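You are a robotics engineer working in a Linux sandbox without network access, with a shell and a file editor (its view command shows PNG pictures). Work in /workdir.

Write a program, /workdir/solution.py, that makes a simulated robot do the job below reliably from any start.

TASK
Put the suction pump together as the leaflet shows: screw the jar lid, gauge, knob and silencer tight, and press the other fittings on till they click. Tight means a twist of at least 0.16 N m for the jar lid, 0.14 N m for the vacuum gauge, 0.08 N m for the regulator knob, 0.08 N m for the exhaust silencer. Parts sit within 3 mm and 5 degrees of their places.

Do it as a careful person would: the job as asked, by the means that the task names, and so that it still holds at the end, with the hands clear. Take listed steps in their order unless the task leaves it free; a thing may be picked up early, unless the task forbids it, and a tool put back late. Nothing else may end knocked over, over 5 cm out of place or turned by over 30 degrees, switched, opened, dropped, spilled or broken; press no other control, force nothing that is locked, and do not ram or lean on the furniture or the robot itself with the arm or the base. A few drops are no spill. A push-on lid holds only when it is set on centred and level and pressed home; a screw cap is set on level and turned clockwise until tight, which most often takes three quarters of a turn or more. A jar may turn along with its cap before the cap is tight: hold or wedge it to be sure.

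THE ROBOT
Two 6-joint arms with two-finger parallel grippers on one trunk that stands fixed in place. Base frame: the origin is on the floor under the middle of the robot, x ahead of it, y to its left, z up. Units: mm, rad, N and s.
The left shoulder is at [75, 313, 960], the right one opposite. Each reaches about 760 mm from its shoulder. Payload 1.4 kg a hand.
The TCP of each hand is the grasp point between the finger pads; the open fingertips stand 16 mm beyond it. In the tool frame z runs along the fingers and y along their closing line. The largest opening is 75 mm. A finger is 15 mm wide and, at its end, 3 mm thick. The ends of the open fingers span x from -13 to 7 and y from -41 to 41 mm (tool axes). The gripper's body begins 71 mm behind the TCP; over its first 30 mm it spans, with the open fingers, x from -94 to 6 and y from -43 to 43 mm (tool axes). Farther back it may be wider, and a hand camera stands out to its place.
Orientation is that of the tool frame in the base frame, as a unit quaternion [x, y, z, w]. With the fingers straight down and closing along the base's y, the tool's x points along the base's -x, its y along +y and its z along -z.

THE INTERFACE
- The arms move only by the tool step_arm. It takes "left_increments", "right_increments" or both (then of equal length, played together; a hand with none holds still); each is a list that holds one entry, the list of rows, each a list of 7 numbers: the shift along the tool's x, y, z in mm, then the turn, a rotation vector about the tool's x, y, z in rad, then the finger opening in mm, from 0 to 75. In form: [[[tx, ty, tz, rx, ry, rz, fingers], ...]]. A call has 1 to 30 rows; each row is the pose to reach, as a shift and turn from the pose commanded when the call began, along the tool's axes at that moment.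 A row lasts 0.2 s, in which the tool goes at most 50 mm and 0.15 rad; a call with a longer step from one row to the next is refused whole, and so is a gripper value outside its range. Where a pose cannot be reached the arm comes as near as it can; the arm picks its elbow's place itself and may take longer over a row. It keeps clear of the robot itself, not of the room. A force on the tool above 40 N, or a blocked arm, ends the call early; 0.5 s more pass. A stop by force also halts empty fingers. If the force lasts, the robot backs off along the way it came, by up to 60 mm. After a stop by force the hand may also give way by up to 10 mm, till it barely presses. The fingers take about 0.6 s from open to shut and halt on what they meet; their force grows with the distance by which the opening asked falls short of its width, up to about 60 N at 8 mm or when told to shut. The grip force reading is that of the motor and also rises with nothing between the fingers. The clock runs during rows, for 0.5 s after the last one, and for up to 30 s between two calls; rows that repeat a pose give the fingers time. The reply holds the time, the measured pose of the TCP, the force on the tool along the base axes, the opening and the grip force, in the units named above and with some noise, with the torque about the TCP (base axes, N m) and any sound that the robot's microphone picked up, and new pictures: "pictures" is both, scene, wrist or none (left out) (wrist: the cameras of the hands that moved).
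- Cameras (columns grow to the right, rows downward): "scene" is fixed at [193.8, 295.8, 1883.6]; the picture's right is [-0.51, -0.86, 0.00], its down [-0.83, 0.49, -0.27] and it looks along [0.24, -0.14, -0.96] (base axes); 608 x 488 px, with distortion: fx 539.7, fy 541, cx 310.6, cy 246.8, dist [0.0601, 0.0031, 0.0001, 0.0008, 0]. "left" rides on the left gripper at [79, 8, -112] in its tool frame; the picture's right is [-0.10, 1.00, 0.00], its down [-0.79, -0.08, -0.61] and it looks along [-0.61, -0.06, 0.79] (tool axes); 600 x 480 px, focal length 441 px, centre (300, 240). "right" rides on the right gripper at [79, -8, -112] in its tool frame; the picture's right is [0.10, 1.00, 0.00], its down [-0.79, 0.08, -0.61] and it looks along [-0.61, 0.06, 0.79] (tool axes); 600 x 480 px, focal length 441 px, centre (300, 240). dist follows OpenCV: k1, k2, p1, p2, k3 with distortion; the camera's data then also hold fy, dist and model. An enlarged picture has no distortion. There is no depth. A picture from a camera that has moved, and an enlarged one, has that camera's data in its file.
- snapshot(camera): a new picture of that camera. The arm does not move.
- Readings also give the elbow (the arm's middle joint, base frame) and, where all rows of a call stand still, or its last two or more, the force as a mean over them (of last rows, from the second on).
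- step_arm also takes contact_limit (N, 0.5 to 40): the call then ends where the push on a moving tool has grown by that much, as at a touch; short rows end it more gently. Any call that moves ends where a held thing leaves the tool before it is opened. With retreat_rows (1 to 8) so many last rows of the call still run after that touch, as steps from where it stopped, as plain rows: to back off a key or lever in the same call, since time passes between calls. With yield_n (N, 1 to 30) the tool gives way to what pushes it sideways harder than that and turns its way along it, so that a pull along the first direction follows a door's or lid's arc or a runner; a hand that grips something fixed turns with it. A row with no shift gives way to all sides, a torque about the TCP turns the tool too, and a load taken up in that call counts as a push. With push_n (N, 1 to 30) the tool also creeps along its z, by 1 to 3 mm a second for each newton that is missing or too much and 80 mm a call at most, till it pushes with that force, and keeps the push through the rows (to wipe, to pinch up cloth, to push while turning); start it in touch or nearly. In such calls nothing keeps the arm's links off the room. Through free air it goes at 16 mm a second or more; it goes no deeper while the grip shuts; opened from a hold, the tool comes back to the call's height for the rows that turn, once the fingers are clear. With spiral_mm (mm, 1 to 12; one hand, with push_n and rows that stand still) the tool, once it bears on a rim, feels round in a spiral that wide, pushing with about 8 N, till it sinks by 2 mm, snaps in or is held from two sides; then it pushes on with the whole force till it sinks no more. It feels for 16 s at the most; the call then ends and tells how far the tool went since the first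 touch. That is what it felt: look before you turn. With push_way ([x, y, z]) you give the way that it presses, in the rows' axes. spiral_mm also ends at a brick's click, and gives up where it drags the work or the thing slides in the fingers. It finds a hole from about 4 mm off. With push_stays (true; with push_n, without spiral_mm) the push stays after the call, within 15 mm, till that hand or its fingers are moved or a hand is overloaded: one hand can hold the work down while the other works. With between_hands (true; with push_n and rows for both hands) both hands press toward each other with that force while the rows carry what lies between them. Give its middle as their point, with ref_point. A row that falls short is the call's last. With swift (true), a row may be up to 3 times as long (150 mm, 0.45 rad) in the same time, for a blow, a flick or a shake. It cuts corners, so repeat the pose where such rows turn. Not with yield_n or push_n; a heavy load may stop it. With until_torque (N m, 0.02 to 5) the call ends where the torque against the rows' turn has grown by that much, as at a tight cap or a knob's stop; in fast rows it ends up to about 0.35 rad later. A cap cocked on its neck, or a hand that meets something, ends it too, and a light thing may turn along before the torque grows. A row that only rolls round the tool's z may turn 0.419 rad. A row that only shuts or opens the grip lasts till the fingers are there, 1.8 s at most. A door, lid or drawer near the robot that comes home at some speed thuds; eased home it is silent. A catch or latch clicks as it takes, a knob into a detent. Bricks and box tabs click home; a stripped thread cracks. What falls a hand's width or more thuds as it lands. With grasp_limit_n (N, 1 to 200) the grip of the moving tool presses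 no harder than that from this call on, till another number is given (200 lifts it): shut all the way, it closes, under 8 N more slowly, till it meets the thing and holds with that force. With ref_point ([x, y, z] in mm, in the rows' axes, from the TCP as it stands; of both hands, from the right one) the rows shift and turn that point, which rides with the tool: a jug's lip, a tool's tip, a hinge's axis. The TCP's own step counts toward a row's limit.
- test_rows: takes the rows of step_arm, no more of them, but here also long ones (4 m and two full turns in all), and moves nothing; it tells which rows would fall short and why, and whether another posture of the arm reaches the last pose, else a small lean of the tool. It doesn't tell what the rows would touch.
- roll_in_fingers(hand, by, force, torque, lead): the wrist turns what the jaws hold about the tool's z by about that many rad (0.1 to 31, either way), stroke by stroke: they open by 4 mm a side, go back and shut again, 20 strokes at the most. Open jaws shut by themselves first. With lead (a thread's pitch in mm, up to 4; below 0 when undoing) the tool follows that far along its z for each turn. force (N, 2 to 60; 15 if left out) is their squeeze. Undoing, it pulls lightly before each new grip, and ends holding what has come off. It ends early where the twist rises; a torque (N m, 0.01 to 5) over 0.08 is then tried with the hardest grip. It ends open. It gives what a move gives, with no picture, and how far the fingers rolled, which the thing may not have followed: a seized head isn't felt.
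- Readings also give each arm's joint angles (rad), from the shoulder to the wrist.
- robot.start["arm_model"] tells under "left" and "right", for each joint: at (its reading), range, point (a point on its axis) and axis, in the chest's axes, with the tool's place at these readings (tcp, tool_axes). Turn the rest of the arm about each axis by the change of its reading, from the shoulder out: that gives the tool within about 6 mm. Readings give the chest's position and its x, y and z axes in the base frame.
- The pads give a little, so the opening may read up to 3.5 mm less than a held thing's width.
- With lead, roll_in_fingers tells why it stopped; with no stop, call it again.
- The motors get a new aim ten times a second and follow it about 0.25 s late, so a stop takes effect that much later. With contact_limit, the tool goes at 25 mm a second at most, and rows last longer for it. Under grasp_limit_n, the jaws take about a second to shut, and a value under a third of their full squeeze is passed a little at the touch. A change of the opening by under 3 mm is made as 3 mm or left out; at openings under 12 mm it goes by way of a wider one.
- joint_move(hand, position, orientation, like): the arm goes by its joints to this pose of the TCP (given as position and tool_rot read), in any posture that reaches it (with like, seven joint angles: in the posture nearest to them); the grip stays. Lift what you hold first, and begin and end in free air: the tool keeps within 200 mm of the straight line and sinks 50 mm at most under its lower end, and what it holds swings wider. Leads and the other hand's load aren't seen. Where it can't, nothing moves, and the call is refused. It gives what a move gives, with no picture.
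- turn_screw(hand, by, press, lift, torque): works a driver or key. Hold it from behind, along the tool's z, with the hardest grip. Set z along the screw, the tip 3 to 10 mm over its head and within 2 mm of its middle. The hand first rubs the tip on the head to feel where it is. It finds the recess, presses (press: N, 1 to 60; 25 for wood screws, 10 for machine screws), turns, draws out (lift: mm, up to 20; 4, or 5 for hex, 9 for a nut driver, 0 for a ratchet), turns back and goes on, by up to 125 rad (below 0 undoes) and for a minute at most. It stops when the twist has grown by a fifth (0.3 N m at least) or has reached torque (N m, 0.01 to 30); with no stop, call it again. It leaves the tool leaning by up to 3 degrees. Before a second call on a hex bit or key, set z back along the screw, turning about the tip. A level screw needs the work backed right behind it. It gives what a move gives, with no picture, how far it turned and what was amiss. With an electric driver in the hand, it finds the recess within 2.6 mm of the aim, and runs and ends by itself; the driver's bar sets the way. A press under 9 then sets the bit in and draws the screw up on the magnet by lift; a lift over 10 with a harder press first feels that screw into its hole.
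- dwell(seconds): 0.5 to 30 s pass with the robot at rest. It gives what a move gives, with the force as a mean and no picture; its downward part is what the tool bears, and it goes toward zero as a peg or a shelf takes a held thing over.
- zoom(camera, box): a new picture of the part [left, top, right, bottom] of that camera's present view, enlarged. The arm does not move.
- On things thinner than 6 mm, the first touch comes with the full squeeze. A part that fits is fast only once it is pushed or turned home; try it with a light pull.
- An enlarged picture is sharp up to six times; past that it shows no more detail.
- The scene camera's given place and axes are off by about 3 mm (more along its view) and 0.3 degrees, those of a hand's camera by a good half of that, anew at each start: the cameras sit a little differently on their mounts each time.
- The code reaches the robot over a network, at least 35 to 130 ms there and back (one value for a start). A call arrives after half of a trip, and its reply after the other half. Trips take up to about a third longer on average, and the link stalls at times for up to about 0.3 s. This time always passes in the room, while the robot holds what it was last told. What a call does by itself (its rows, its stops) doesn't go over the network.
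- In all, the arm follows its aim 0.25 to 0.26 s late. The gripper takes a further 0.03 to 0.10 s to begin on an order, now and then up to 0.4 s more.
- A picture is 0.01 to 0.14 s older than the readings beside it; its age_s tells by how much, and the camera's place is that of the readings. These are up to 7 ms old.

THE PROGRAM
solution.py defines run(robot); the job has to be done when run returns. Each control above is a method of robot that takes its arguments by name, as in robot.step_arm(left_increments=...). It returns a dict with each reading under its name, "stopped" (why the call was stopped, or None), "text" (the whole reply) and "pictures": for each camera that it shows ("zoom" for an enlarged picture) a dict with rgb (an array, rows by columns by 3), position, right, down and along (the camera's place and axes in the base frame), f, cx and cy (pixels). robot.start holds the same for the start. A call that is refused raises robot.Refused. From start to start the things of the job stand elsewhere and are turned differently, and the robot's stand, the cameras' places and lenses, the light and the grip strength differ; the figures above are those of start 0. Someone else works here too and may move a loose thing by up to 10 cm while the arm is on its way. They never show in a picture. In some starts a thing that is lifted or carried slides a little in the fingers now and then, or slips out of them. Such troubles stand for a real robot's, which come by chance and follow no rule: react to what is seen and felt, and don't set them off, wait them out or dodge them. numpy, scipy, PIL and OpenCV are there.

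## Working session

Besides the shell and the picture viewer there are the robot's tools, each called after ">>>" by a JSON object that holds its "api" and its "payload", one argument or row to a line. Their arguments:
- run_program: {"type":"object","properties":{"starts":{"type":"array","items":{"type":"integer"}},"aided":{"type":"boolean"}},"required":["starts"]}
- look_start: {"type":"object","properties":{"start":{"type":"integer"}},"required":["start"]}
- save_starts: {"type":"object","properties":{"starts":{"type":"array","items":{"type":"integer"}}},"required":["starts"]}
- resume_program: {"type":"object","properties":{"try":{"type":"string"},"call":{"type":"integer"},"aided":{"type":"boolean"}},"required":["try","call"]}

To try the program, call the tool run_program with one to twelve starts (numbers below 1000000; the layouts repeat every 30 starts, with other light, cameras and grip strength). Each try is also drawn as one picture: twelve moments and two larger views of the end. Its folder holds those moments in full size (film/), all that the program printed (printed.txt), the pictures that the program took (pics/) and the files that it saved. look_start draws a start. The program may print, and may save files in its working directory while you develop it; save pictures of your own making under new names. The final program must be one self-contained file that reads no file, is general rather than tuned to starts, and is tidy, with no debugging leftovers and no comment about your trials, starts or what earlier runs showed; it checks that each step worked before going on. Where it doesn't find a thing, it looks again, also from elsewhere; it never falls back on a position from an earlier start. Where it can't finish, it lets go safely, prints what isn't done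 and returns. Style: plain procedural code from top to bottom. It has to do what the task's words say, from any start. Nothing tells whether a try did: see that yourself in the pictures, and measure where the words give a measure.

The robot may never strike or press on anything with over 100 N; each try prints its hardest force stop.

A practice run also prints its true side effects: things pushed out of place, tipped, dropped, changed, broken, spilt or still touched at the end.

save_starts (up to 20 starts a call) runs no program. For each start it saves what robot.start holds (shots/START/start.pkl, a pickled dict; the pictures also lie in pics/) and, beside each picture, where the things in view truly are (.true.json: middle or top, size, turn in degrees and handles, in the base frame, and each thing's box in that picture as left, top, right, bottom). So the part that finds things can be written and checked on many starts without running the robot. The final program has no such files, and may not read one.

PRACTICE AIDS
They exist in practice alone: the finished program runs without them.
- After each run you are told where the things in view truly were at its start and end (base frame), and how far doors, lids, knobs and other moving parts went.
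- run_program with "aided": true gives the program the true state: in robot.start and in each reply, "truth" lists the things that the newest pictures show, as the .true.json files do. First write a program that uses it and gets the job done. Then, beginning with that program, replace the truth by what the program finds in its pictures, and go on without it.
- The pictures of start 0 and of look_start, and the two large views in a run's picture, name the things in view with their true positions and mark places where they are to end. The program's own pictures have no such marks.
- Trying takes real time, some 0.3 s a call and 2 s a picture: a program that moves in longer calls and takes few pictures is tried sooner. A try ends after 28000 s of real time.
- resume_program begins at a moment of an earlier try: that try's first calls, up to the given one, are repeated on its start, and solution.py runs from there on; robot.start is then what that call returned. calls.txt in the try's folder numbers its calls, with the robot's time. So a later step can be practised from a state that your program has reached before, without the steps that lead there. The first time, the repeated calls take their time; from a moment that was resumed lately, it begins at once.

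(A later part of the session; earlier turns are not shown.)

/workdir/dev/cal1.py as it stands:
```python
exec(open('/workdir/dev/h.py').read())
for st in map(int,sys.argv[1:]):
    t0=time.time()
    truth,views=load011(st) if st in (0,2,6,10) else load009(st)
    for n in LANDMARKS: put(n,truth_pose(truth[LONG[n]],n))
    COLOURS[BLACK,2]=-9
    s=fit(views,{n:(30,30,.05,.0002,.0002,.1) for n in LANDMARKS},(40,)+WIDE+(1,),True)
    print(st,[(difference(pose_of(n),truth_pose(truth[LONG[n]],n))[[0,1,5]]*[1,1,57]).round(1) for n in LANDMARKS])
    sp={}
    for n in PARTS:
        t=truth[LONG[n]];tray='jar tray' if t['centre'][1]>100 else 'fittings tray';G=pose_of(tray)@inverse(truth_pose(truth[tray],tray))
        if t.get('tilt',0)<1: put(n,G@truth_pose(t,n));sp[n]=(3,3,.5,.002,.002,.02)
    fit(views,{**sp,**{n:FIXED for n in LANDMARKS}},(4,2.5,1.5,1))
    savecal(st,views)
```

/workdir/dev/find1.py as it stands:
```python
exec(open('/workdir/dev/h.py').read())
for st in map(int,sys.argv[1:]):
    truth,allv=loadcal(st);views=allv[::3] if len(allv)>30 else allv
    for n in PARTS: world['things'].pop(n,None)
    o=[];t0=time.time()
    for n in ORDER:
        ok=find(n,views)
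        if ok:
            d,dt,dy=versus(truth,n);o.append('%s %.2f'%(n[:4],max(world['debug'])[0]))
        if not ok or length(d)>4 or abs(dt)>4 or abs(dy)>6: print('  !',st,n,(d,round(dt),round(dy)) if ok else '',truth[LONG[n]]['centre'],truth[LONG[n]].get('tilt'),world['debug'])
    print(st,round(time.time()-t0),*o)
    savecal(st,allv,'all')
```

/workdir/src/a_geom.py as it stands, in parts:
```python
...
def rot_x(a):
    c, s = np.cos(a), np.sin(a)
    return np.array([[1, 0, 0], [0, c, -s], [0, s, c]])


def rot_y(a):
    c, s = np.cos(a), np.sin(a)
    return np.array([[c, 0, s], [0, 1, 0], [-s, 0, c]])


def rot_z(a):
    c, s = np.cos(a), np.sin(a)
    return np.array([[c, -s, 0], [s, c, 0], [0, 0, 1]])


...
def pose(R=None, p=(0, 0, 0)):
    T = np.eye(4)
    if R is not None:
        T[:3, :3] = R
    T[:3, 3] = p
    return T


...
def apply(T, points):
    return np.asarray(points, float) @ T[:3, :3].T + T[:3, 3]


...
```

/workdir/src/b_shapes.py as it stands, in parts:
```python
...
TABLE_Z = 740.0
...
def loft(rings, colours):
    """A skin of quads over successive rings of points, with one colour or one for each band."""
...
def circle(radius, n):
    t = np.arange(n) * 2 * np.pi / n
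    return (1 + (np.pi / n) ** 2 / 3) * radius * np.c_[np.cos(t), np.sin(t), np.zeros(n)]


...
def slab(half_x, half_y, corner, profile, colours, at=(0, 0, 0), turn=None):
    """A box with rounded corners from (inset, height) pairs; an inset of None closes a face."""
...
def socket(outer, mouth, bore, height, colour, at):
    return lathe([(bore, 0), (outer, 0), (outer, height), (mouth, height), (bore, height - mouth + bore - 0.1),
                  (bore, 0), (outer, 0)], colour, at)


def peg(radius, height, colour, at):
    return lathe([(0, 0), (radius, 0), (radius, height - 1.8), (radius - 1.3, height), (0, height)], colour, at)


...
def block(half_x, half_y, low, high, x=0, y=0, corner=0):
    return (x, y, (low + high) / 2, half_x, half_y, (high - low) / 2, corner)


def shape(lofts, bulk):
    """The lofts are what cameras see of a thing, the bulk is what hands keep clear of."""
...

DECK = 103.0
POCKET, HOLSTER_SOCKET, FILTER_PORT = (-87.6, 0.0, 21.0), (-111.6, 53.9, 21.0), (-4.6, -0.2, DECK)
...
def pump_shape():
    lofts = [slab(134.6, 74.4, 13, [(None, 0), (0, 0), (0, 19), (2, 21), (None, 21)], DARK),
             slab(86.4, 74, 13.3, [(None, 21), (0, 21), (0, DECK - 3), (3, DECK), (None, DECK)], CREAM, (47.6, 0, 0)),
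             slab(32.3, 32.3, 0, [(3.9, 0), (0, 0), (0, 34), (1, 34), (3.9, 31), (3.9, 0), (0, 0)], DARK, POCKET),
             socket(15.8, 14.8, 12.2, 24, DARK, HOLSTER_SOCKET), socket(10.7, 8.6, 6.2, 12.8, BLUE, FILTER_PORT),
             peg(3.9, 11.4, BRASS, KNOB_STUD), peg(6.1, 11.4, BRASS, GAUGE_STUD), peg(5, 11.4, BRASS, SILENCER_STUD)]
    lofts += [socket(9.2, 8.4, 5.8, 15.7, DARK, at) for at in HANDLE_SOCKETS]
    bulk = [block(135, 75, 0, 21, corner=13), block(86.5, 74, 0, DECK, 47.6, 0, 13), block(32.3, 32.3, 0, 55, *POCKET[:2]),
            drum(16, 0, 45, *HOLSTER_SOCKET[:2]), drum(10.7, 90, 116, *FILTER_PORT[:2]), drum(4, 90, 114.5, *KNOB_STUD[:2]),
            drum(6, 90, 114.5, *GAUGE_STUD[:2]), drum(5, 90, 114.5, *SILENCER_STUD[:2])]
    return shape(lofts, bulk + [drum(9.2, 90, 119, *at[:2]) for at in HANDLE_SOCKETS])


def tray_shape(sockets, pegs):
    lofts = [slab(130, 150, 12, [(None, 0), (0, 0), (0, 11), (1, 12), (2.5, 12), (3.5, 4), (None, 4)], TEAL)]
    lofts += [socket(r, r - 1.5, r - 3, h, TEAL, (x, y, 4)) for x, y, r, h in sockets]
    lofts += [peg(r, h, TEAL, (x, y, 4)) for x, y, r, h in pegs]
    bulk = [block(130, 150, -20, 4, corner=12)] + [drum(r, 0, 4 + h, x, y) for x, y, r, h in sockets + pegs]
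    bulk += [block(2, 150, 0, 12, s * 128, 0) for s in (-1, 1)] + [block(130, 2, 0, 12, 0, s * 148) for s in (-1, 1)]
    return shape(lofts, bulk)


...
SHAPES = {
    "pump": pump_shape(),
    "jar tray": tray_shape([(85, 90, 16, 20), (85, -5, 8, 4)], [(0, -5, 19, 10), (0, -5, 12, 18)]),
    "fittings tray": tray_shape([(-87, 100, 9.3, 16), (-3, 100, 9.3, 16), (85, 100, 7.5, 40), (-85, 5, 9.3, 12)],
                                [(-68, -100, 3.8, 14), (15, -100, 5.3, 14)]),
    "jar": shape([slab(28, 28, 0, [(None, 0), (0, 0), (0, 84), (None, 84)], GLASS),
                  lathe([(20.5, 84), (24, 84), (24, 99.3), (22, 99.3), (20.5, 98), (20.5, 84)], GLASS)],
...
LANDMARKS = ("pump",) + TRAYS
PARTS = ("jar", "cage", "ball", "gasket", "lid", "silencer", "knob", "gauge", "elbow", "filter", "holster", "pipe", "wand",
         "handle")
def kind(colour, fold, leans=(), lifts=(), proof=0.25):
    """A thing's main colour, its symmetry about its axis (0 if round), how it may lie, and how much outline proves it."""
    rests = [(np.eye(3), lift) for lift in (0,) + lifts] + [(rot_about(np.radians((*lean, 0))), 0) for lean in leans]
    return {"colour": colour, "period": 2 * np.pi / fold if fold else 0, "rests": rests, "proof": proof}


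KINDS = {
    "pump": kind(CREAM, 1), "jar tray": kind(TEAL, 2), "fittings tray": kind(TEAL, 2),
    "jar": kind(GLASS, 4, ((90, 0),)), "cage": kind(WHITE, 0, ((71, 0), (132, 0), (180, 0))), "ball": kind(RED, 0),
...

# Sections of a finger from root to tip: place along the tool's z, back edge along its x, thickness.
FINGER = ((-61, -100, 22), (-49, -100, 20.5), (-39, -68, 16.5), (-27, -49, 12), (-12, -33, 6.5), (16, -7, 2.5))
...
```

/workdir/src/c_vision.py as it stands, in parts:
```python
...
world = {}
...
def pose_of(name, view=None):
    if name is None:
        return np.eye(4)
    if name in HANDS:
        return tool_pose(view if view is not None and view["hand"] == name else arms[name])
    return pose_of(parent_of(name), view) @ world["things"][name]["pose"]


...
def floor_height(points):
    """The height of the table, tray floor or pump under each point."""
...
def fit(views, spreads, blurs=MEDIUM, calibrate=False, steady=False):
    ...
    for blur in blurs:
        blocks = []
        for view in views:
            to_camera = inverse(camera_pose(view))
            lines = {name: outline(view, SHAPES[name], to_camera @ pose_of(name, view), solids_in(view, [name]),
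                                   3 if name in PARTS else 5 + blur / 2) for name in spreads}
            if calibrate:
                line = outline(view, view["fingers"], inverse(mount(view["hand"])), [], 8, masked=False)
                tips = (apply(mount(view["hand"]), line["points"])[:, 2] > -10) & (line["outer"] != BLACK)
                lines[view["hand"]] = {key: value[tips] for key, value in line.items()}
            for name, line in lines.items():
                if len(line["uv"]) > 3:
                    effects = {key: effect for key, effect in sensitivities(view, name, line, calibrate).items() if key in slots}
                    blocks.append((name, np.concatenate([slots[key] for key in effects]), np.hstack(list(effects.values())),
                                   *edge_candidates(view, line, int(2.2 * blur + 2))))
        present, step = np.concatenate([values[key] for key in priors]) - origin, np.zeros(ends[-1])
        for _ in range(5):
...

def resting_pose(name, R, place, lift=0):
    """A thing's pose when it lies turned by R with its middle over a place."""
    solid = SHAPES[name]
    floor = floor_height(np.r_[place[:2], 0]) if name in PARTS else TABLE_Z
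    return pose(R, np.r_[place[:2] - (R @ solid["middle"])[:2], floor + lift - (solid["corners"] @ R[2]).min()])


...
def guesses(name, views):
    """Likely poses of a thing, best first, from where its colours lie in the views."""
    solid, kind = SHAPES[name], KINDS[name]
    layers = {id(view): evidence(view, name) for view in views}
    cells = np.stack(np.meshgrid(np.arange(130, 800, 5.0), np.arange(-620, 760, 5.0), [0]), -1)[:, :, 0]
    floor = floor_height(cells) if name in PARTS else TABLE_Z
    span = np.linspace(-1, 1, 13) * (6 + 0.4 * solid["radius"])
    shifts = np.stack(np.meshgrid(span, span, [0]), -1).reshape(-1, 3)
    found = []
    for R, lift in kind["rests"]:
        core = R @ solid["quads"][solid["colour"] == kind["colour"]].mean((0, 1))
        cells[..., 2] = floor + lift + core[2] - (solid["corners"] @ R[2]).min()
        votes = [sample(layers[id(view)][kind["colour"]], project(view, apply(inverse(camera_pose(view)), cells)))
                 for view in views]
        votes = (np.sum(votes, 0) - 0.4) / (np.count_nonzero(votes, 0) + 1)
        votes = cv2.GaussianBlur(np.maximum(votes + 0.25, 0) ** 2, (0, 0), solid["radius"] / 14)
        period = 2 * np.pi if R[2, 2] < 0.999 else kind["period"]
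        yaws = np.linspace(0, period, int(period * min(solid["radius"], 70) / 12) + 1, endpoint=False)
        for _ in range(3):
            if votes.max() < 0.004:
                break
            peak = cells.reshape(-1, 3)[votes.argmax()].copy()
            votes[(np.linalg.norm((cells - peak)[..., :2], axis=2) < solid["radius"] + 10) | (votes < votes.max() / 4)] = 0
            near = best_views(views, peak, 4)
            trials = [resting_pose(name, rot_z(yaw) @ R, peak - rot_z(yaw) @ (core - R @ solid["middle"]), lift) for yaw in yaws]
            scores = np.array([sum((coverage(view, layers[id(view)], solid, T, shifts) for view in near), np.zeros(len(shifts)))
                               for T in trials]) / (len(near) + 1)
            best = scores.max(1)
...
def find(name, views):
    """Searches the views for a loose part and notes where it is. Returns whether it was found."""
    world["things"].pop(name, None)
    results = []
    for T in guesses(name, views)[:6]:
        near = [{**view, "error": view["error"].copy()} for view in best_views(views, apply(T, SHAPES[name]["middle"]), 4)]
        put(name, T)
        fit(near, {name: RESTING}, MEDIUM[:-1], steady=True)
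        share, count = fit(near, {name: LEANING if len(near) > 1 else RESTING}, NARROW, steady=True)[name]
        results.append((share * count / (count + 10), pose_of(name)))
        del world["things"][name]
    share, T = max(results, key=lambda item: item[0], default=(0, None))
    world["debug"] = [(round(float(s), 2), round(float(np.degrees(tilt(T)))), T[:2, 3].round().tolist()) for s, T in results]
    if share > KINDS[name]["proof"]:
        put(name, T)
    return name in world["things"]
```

View /workdir/v/a.png

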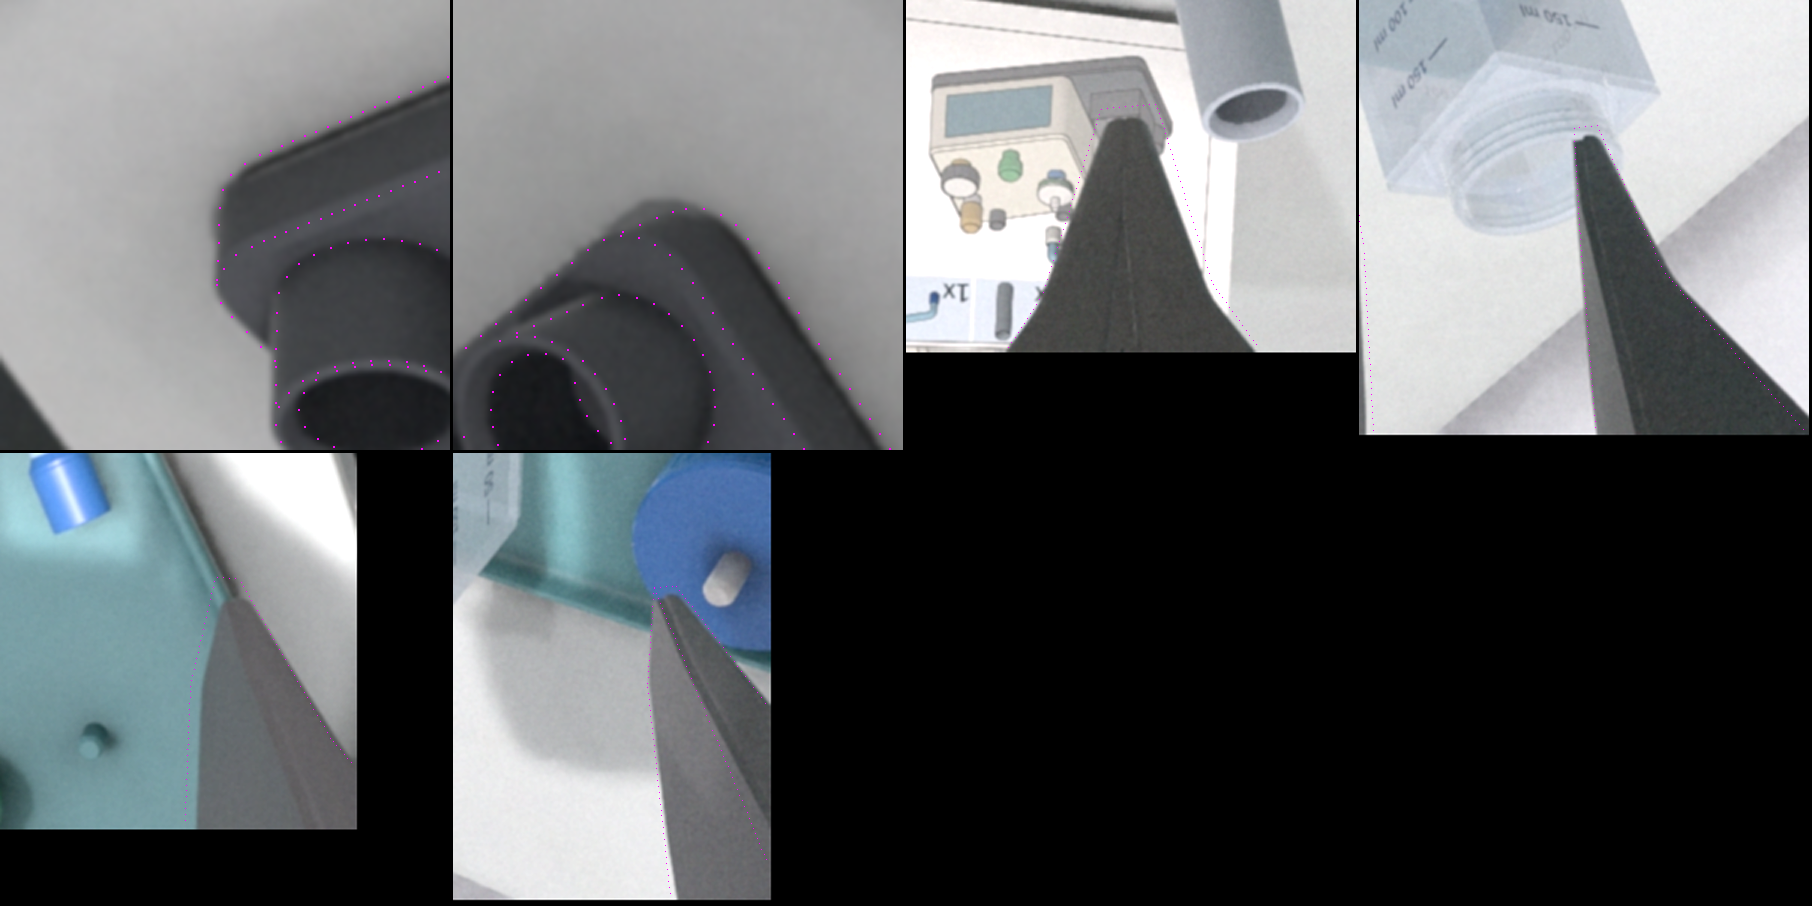

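```bash
cd /workdir && python - <<'E'
s=open('src/b_shapes.py').read()
a=s.index("DECK = 103.0");b=s.index("    bulk = [block(135, 75")
s=s[:a]+'''BASE, DECK = 20.3, 103.8
POCKET, HOLSTER_SOCKET, FILTER_PORT = (-87.8, 0.0, BASE), (-111.8, 54.0, BASE), (-4.8, 0.0, DECK)
KNOB_STUD, GAUGE_STUD, SILENCER_STUD = (38.1, -50.0, DECK), (102.0, -42.0, DECK), (108.0, 24.0, DECK)
HANDLE_SOCKETS = ((3.2, 59.9, DECK), (87.1, 59.9, DECK))


def pump_shape():
    lofts = [slab(134.8, 74.8, 13, [(None, 4.5), (0, 4.5), (0, 18), (2, BASE), (None, BASE)], DARK),
             slab(86.4, 74, 13, [(None, BASE), (0, BASE), (0, DECK - 4), (3.3, DECK), (None, DECK)], CREAM, (47.5, 0, 0)),
             slab(32.3, 32.3, 0, [(3.9, 0), (0, 0), (0, 34.7), (1, 34.7), (3.9, 31.7), (3.9, 0), (0, 0)], DARK, POCKET),
             socket(15.8, 14.8, 12.2, 24.7, DARK, HOLSTER_SOCKET), socket(10.7, 8.6, 6.2, 12.2, BLUE, FILTER_PORT),
             peg(3.9, 11.4, BRASS, KNOB_STUD), peg(6.1, 11.4, BRASS, GAUGE_STUD), peg(5, 11.4, BRASS, SILENCER_STUD)]
    lofts += [socket(9.2, 8.4, 5.8, 15.1, DARK, at) for at in HANDLE_SOCKETS]
'''+s[b:]
s=s.replace("slab(130, 150, 12, [(None, 0), (0, 0), (0, 11), (1, 12), (2.5, 12), (3.5, 4), (None, 4)], TEAL)","slab(130, 150, 12.8, [(None, 0), (0.4, 0), (0, 10.3), (1.8, 12), (4, 10), (4.3, 4), (None, 4)], TEAL)")
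s=s.replace("socket(r, r - 1.5, r - 3, h, TEAL","socket(r, r - 2.4, r - 2.8, h, TEAL").replace("(85, 100, 7.5, 40), (-85, 5, 9.3, 12)","(85, 100, 7.3, 39.5), (-85, 5, 10.4, 14)").replace("[(-68, -100, 3.8, 14), (15, -100, 5.3, 14)]","[(-70.3, -100, 3.2, 14), (12.9, -100, 4.3, 14)]").replace("9.3, 16)","9.5, 15.5)")
s=s.replace('''    "jar": shape([slab(28''','''    "leaflet": shape([slab(210, 2, 0, [(None, 0), (0, 0), (0, 318), (None, 318)], WHITE, (0, -94, 2), rot_x(-0.61))],
                     [block(210, 97 - 0.35 * z, z, z + 53, 0, 0.35 * z) for z in range(0, 265, 53)]),
    "jar": shape([slab(28''')
s=s.replace('"fittings tray": kind(TEAL, 2),','"fittings tray": kind(TEAL, 2), "leaflet": kind(WHITE, 1, proof=0.1),')
a=s.index("# Sections of a finger")
s=s[:a]+'''# Sections of a finger from root to tip: place along the tool's z, front and back along its x, inner and outer face.
FINGER = ((-61, 7.4, -100, 3, 24), (-49, 7.4, -100, 3, 21.5), (-39, 7.4, -68, 2.5, 16.6), (-17.3, 7.9, -35, 0.7, 6.85),
          (11.7, 6.7, -9, -0.1, 1.95), (14.0, 6.7, -4.5, -0.1, 0.9))
CAMERA_MOUNT = {hand: pose(rot_z(SIDE[hand] * 0.0975) @ rot_y(-0.6585) @ rot_z(np.pi / 2), (78, SIDE[hand] * 7.6, -112))
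                for hand in HANDS}


def hand_shape(opening):
    lofts = [slab(52, 80, 0, [(None, -88), (0, -88), (0, -71), (None, -71)], BLACK, (-44, 0, 0))]
    for s in (-1, 1):
        rings = []
        for z, front, back, inner, outer in FINGER:
            low, high = sorted((s * (opening / 2 + inner), s * (opening / 2 + outer)))
            rings.append([(front, high, z), (back, high, z), (back, low, z), (front, low, z)])
        lofts.append(loft([[np.mean(rings[0], 0)] * 4] + rings + [[np.mean(rings[-1], 0)] * 4], BLACK))
        lofts.append(slab(26, 32, 0, [(None, -72), (0, -72), (0, -62), (None, -62)], BLACK, (-44 + s * 25, s * (opening / 2 - 6), 0)))
    return shape(lofts, [])
'''
open('src/b_shapes.py','w').write(s)
s=open('src/c_vision.py').read()
s=s.replace("[:, 2] > -10) & (line","[:, 2] > -30) & (line")
s=s.replace('''    floor = floor_height(cells) if name in PARTS else TABLE_Z
''','''    floor, allowed = (floor_height(cells), work_area(cells, 130)) if name in PARTS else (TABLE_Z, 1)
''')
s=s.replace("np.arange(130, 800, 5.0)","np.arange(130, 900, 5.0)")
s=s.replace('''        votes = cv2.GaussianBlur(np.maximum(votes + 0.25, 0) ** 2, (0, 0), solid["radius"] / 14)
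''','''        spot, around = (cv2.GaussianBlur(np.maximum(votes + 0.25, 0) ** 2, (0, 0), solid["radius"] / k) for k in (14, 5))
        votes = (spot - 0.7 * around) * allowed
''').replace("if votes.max() < 0.004:","if votes.max() < 0.002:")
s=s.replace('''def resting_pose(''','''def work_area(points, border):
    """Whether points lie among the trays and the pump, or within a border beside or behind them."""
    corners = np.concatenate([apply(pose_of(name), SHAPES[name]["corners"]) for name in LANDMARKS])[:, :2]
    ways = circle(1, 48)[:, :2]
    limits = (corners @ ways.T).max(0) + border * np.clip(1.2 + ways[:, 0], 0, 1)
    return (points[..., :2] @ ways.T < limits).all(-1)


def resting_pose(''')
s=s.replace('''        del world["things"][name]
''','''        del world["things"][name]
        if len(results) > 2 and max(share for share, _ in results) > 0.55:
            break
''').replace("guesses(name, views)[:6]","guesses(name, views)[:8]")
open('src/c_vision.py','w').write(s)
E
sed -i '/COLOURS\[BLACK,2\]=-9/d' dev/cal1.py; sed -i 's/^    sp={}/    report(views);sp={}/' dev/cal1.py
sed -i "s/^ORDER=.*/ORDER=('ball','gasket','lid','knob','wand','silencer','elbow','pipe','jar','holster','cage','filter','gauge','handle')/" dev/h.py
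sed -i "s/^    o=\[\];t0=time.time()/    o=[];t0=time.time();ok=find('leaflet',views);print('leaflet',world['debug'][:3],versus(truth,'leaflet') if ok and LONG['leaflet'] in truth else '')/; s/length(d)>4 or/length(d)>4.5 or/" dev/find1.py
(python dev/cal1.py 0 2 1 3 4 5 7 8 > /tmp/o1 &  python dev/cal1.py 6 10 9 11 13 15 18 >/tmp/o2; wait); head -6 /tmp/o1 /tmp/o2
(python dev/find1.py 0 2 1 3 > /tmp/o1 2>&1 &  python dev/find1.py 6 10 9 11 >/tmp/o2 2>&1; wait); cat /tmp/o1 /tmp/o2 | cut -c1-260
```

```text
==> /tmp/o1 <==
0 [array([ 9.1, -4.8, -0.5]), array([11.5, -4.1, -0.1]), array([ 7.3, -4.4,  0.2])]
    [ -5.   8.  -7. -85. -47.  41.] [-1.6  0.2 -0.8 -2.8 -2.3 -1.7] [ 0.  -0.9 -3.  -1.7  0.3  1.5] [-13.   3.   1.   4.  -8.] [-1. -0.  6. 11.] err [2.9 1.5 1.  2.6 2.4 2.8]
    [ -6.   3.  -1.  13.  -4. -55.] [-2.4 -0.8  0.8 -0.5 -2.2 -1. ] [ 3.6 -1.1 -2.1  2.9 -0.2 -0.5] [ 9. -2.  1. -1. -3.] [ 2.  2. 17. 13.] err [1.8 1.3 0.9 2.3 2.2 2.9]
2 [array([-2.7, -1.1,  0. ]), array([-2.3, -0. ,  0.3]), array([-3.4, -0.9,  0.1])]
    [  2.  22. -24.  86.   3.  41.] [-2.  -1.2  0.3 -1.3 -2.8 -0.1] [ 0.1 -0.7 -3.1 -2.9  1.2 -0.2] [ 12.   1.  -8.  -0. -20.] [-0.  2. 38.  9.] err [2.8 1.9 1.3 4.  2.1 3. ]
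    [  3.  12. -14. -11.  18.  32.] [-2.  -1.  -1.4 -1.6 -2.5 -0.8] [0.6 2.1 0.5 2.2 2.6 1.9] [-10.  -1.  -2.  -4. -14.] [ 1.  2. 25.  6.] err [1.8 1.5 1.  3.4 2.3 2.5]

==> /tmp/o2 <==
6 [array([2.3, 0.3, 0.1]), array([0.5, 2.6, 0.1]), array([4. , 0.8, 0.5])]
    [  3.  12.   6. -54.   5.  50.] [-2.  -0.6 -1.1 -1.4 -3.  -0.8] [-0.1  0.2  0.6 -1.   0.7 -0.1] [-11.   2.   3.  -1. -11.] [ 1.  1. 13.  5.] err [2.3 2.1 0.9 3.2 1.9 2.6]
    [  1.  13.  -0.  32.  -8. -15.] [-2.6 -0.7  0.7 -0.3 -3.4 -1.7] [-1.1 -1.   0.6  1.9  1.2 -3.7] [ 10.  -2.  -0.  -3. -14.] [ 3.  2.  7. 11.] err [1.9 1.7 1.4 2.7 2.2 2.5]
10 [array([1.7, 7. , 0.7]), array([-0.4,  7. ,  0.3]), array([4.6, 5.1, 0.7])]
    [  4.  17.  -5. -21.  36. -69.] [-2.  -0.9 -0.6 -1.2 -2.8 -0.4] [ 2.5 -0.6 -3.5 -1.4 -1.6 -2.5] [ -7.  -1.   2.  -2. -11.] [ 1.  1. 19. 16.] err [2.5 1.6 0.9 2.8 2.6 2.8]
    [  2.  13.  -3.  12. -16.  23.] [-2.   0.4  0.6 -0.3 -2.7 -1.2] [ 3.3  0.6 -4.2  2.  -1.   2.6] [  6.  -0.  -2.  -4. -18.] [ 1.  1. 11. 15.] err [2.  1.7 1.1 2.1 2.7 2.7]
leaflet [(0.21, 4, [955.0, 312.0]), (0.22, 1, [997.0, 357.0])] 
0 28 ball 0.75 gask 0.50 lid 0.61 knob 0.65 wand 0.61 sile 0.42 elbo 0.70 pipe 0.56 jar 0.38 hols 0.74 cage 0.67 filt 0.39 gaug 0.35 hand 0.59
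leaflet [(0.24, 0, [776.0, 221.0]), (0.18, 3, [752.0, 125.0]), (0.23, 0, [829.0, 261.0])] (array([102.37,  48.71,  -0.69]), np.float64(4.559881708437902), np.float64(33.03049006763929))
  ! 2 filter  [509.0, -324.0, 763.0] 45 [(0.2, 3, [644.0, 50.0]), (0.14, 137, [385.0, -312.0]), (0.15, 41, [396.0, -284.0]), (0.1, 48, [654.0, -61.0]), (0.15, 2, [394.0, -296.0]), (0.14, 42, [392.0, -310.0]), (0.1, 133, [389.0, -280.0]), (0.21, 42, [630.0, -42
2 30 ball 0.65 gask 0.57 lid 0.55 knob 0.61 wand 0.71 sile 0.37 elbo 0.57 pipe 0.55 jar 0.49 hols 0.70 cage 0.69 gaug 0.35 hand 0.46
leaflet [(0.07, 1, [257.0, -161.0]), (0.67, 2, [211.0, 85.0]), (0.44, 0, [685.0, 64.0])] 
  ! 1 gauge  [554.0, -253.0, 759.0] 0 [(0.19, 95, [791.0, 27.0]), (0.13, 96, [774.0, -83.0])]
  ! 1 handle (array([-194.14,  307.08,  -30.58]), 87, -29) [639.0, -173.0, 775.0] 3 [(0.17, 179, [491.0, 158.0]), (0.17, 179, [491.0, 159.0]), (0.41, 90, [429.0, 110.0]), (0.19, 1, [714.0, -206.0]), (0.4, 95, [462.0, 130.0]), (0.23, 1, [485.0, 155.0])]
1 25 ball 0.78 gask 0.55 lid 0.61 knob 0.64 wand 0.70 sile 0.50 elbo 0.56 pipe 0.63 jar 0.43 hols 0.78 cage 0.60 filt 0.39 hand 0.41
leaflet [(0.24, 1, [699.0, 118.0]), (0.11, 1, [634.0, 63.0])] 
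3 24 ball 0.76 gask 0.52 lid 0.56 knob 0.61 wand 0.63 sile 0.47 elbo 0.62 pipe 0.62 jar 0.52 hols 0.77 cage 0.63 filt 0.38 gaug 0.34 hand 0.46
leaflet [(0.2, 1, [1007.0, 189.0]), (0.23, 4, [967.0, 158.0]), (0.12, 2, [734.0, 219.0])] 
  ! 6 cage (array([  87.22, -321.35,   -6.18]), 79, 0) [671.0, 360.0, 764.0] 0 [(0.31, 79, [758.0, 65.0]), (0.26, 129, [745.0, 57.0]), (0.28, 134, [769.0, 18.0]), (0.21, 74, [779.0, 19.0]), (0.22, 6, [731.0, 32.0]), (0.2, 71, [756.0, -14.0]), (0.22, 177, [767.
6 29 ball 0.71 gask 0.54 lid 0.61 knob 0.54 wand 0.68 sile 0.46 elbo 0.61 pipe 0.49 jar 0.40 hols 0.72 cage 0.31 filt 0.50 gaug 0.35 hand 0.50
leaflet [(0.26, 2, [904.0, 116.0]), (0.1, 0, [963.0, -170.0]), (0.1, 3, [648.0, 96.0])] (array([102.01,  40.63,  -1.7 ]), np.float64(2.364905201177897), np.float64(34.43806736330114))
  ! 10 gasket (array([ 0.66, -1.83, -4.9 ]), 2, 0) [437.0, 316.0, 756.0] 0 [(0.48, 2, [437.0, 321.0]), (0.47, 0, [437.0, 322.0]), (0.47, 0, [437.0, 322.0])]
  ! 10 cage (array([  72.34, -311.63,    4.51]), 128, 0) [637.0, 393.0, 764.0] 0 [(0.31, 72, [704.0, 112.0]), (0.35, 136, [695.0, 108.0]), (0.36, 128, [729.0, 86.0]), (0.23, 68, [695.0, 52.0]), (0.3, 178, [718.0, 86.0]), (0.3, 179, [717.0, 86.0]), (0.2, 73, [4
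  ! 10 handle  [553.0, -205.0, 777.0] 0 [(0.09, 88, [283.0, -229.0]), (0.2, 178, [249.0, -239.0]), (0.2, 178, [249.0, -239.0]), (0.06, 86, [266.0, -192.0]), (0.23, 7, [249.0, -211.0]), (0.06, 0, [226.0, -189.0])]
10 29 ball 0.76 gask 0.48 lid 0.66 knob 0.66 wand 0.72 sile 0.46 elbo 0.59 pipe 0.55 jar 0.51 hols 0.72 cage 0.36 filt 0.43 gaug 0.31
leaflet [(0.09, 2, [235.0, -354.0]), (0.17, 0, [706.0, 216.0]), (0.1, 1, [236.0, -299.0])] 
  ! 9 knob (array([ 0.16, -0.61, -3.5 ]), 9, 0) [367.0, -251.0, 758.0] 0 [(0.53, 9, [360.0, -249.0]), (0.3, 177, [361.0, -251.0]), (0.41, 178, [360.0, -251.0]), (0.27, 90, [360.0, -265.0]), (0.23, 91, [377.0, -254.0])]
  ! 9 cage (array([ 220.36, -528.44,   -6.39]), 174, 0) [571.0, 350.0, 768.0] 0 [(0.27, 70, [773.0, -149.0]), (0.29, 174, [783.0, -178.0]), (0.29, 173, [782.0, -179.0]), (0.21, 73, [706.0, -173.0])]
  ! 9 gauge  [551.0, -262.0, 759.0] 0 [(0.13, 85, [799.0, -111.0]), (0.11, 6, [566.0, 346.0])]
9 24 ball 0.72 gask 0.46 lid 0.59 knob 0.53 wand 0.61 sile 0.54 elbo 0.54 pipe 0.51 jar 0.39 hols 0.73 cage 0.29 filt 0.35 hand 0.61
leaflet [(0.46, 2, [576.0, 189.0]), (0.15, 0, [651.0, 248.0])] (array([-170.27,  -22.44,   -2.82]), np.float64(1.755789480921605), np.float64(175.71663982531754))
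  ! 11 cage (array([ 33.54, -12.64,  -8.67]), 70, 0) [584.0, 394.0, 764.0] 0 [(0.33, 69, [613.0, 418.0]), (0.4, 70, [632.0, 375.0]), (0.25, 128, [617.0, 374.0]), (0.28, 133, [585.0, 397.0]), (0.3, 178, [614.0, 390.0]), (0.28, 179, [613.0, 391.0]), (0.3, 5, [60
  ! 11 gauge (array([-0.05, -0.67, -0.84]), 7, 0) [457.0, -202.0, 759.0] 0 [(0.28, 7, [458.0, -201.0])]
11 25 ball 0.80 gask 0.53 lid 0.55 knob 0.55 wand 0.69 sile 0.51 elbo 0.63 pipe 0.57 jar 0.52 hols 0.75 cage 0.40 filt 0.40 gaug 0.28 hand 0.50
```

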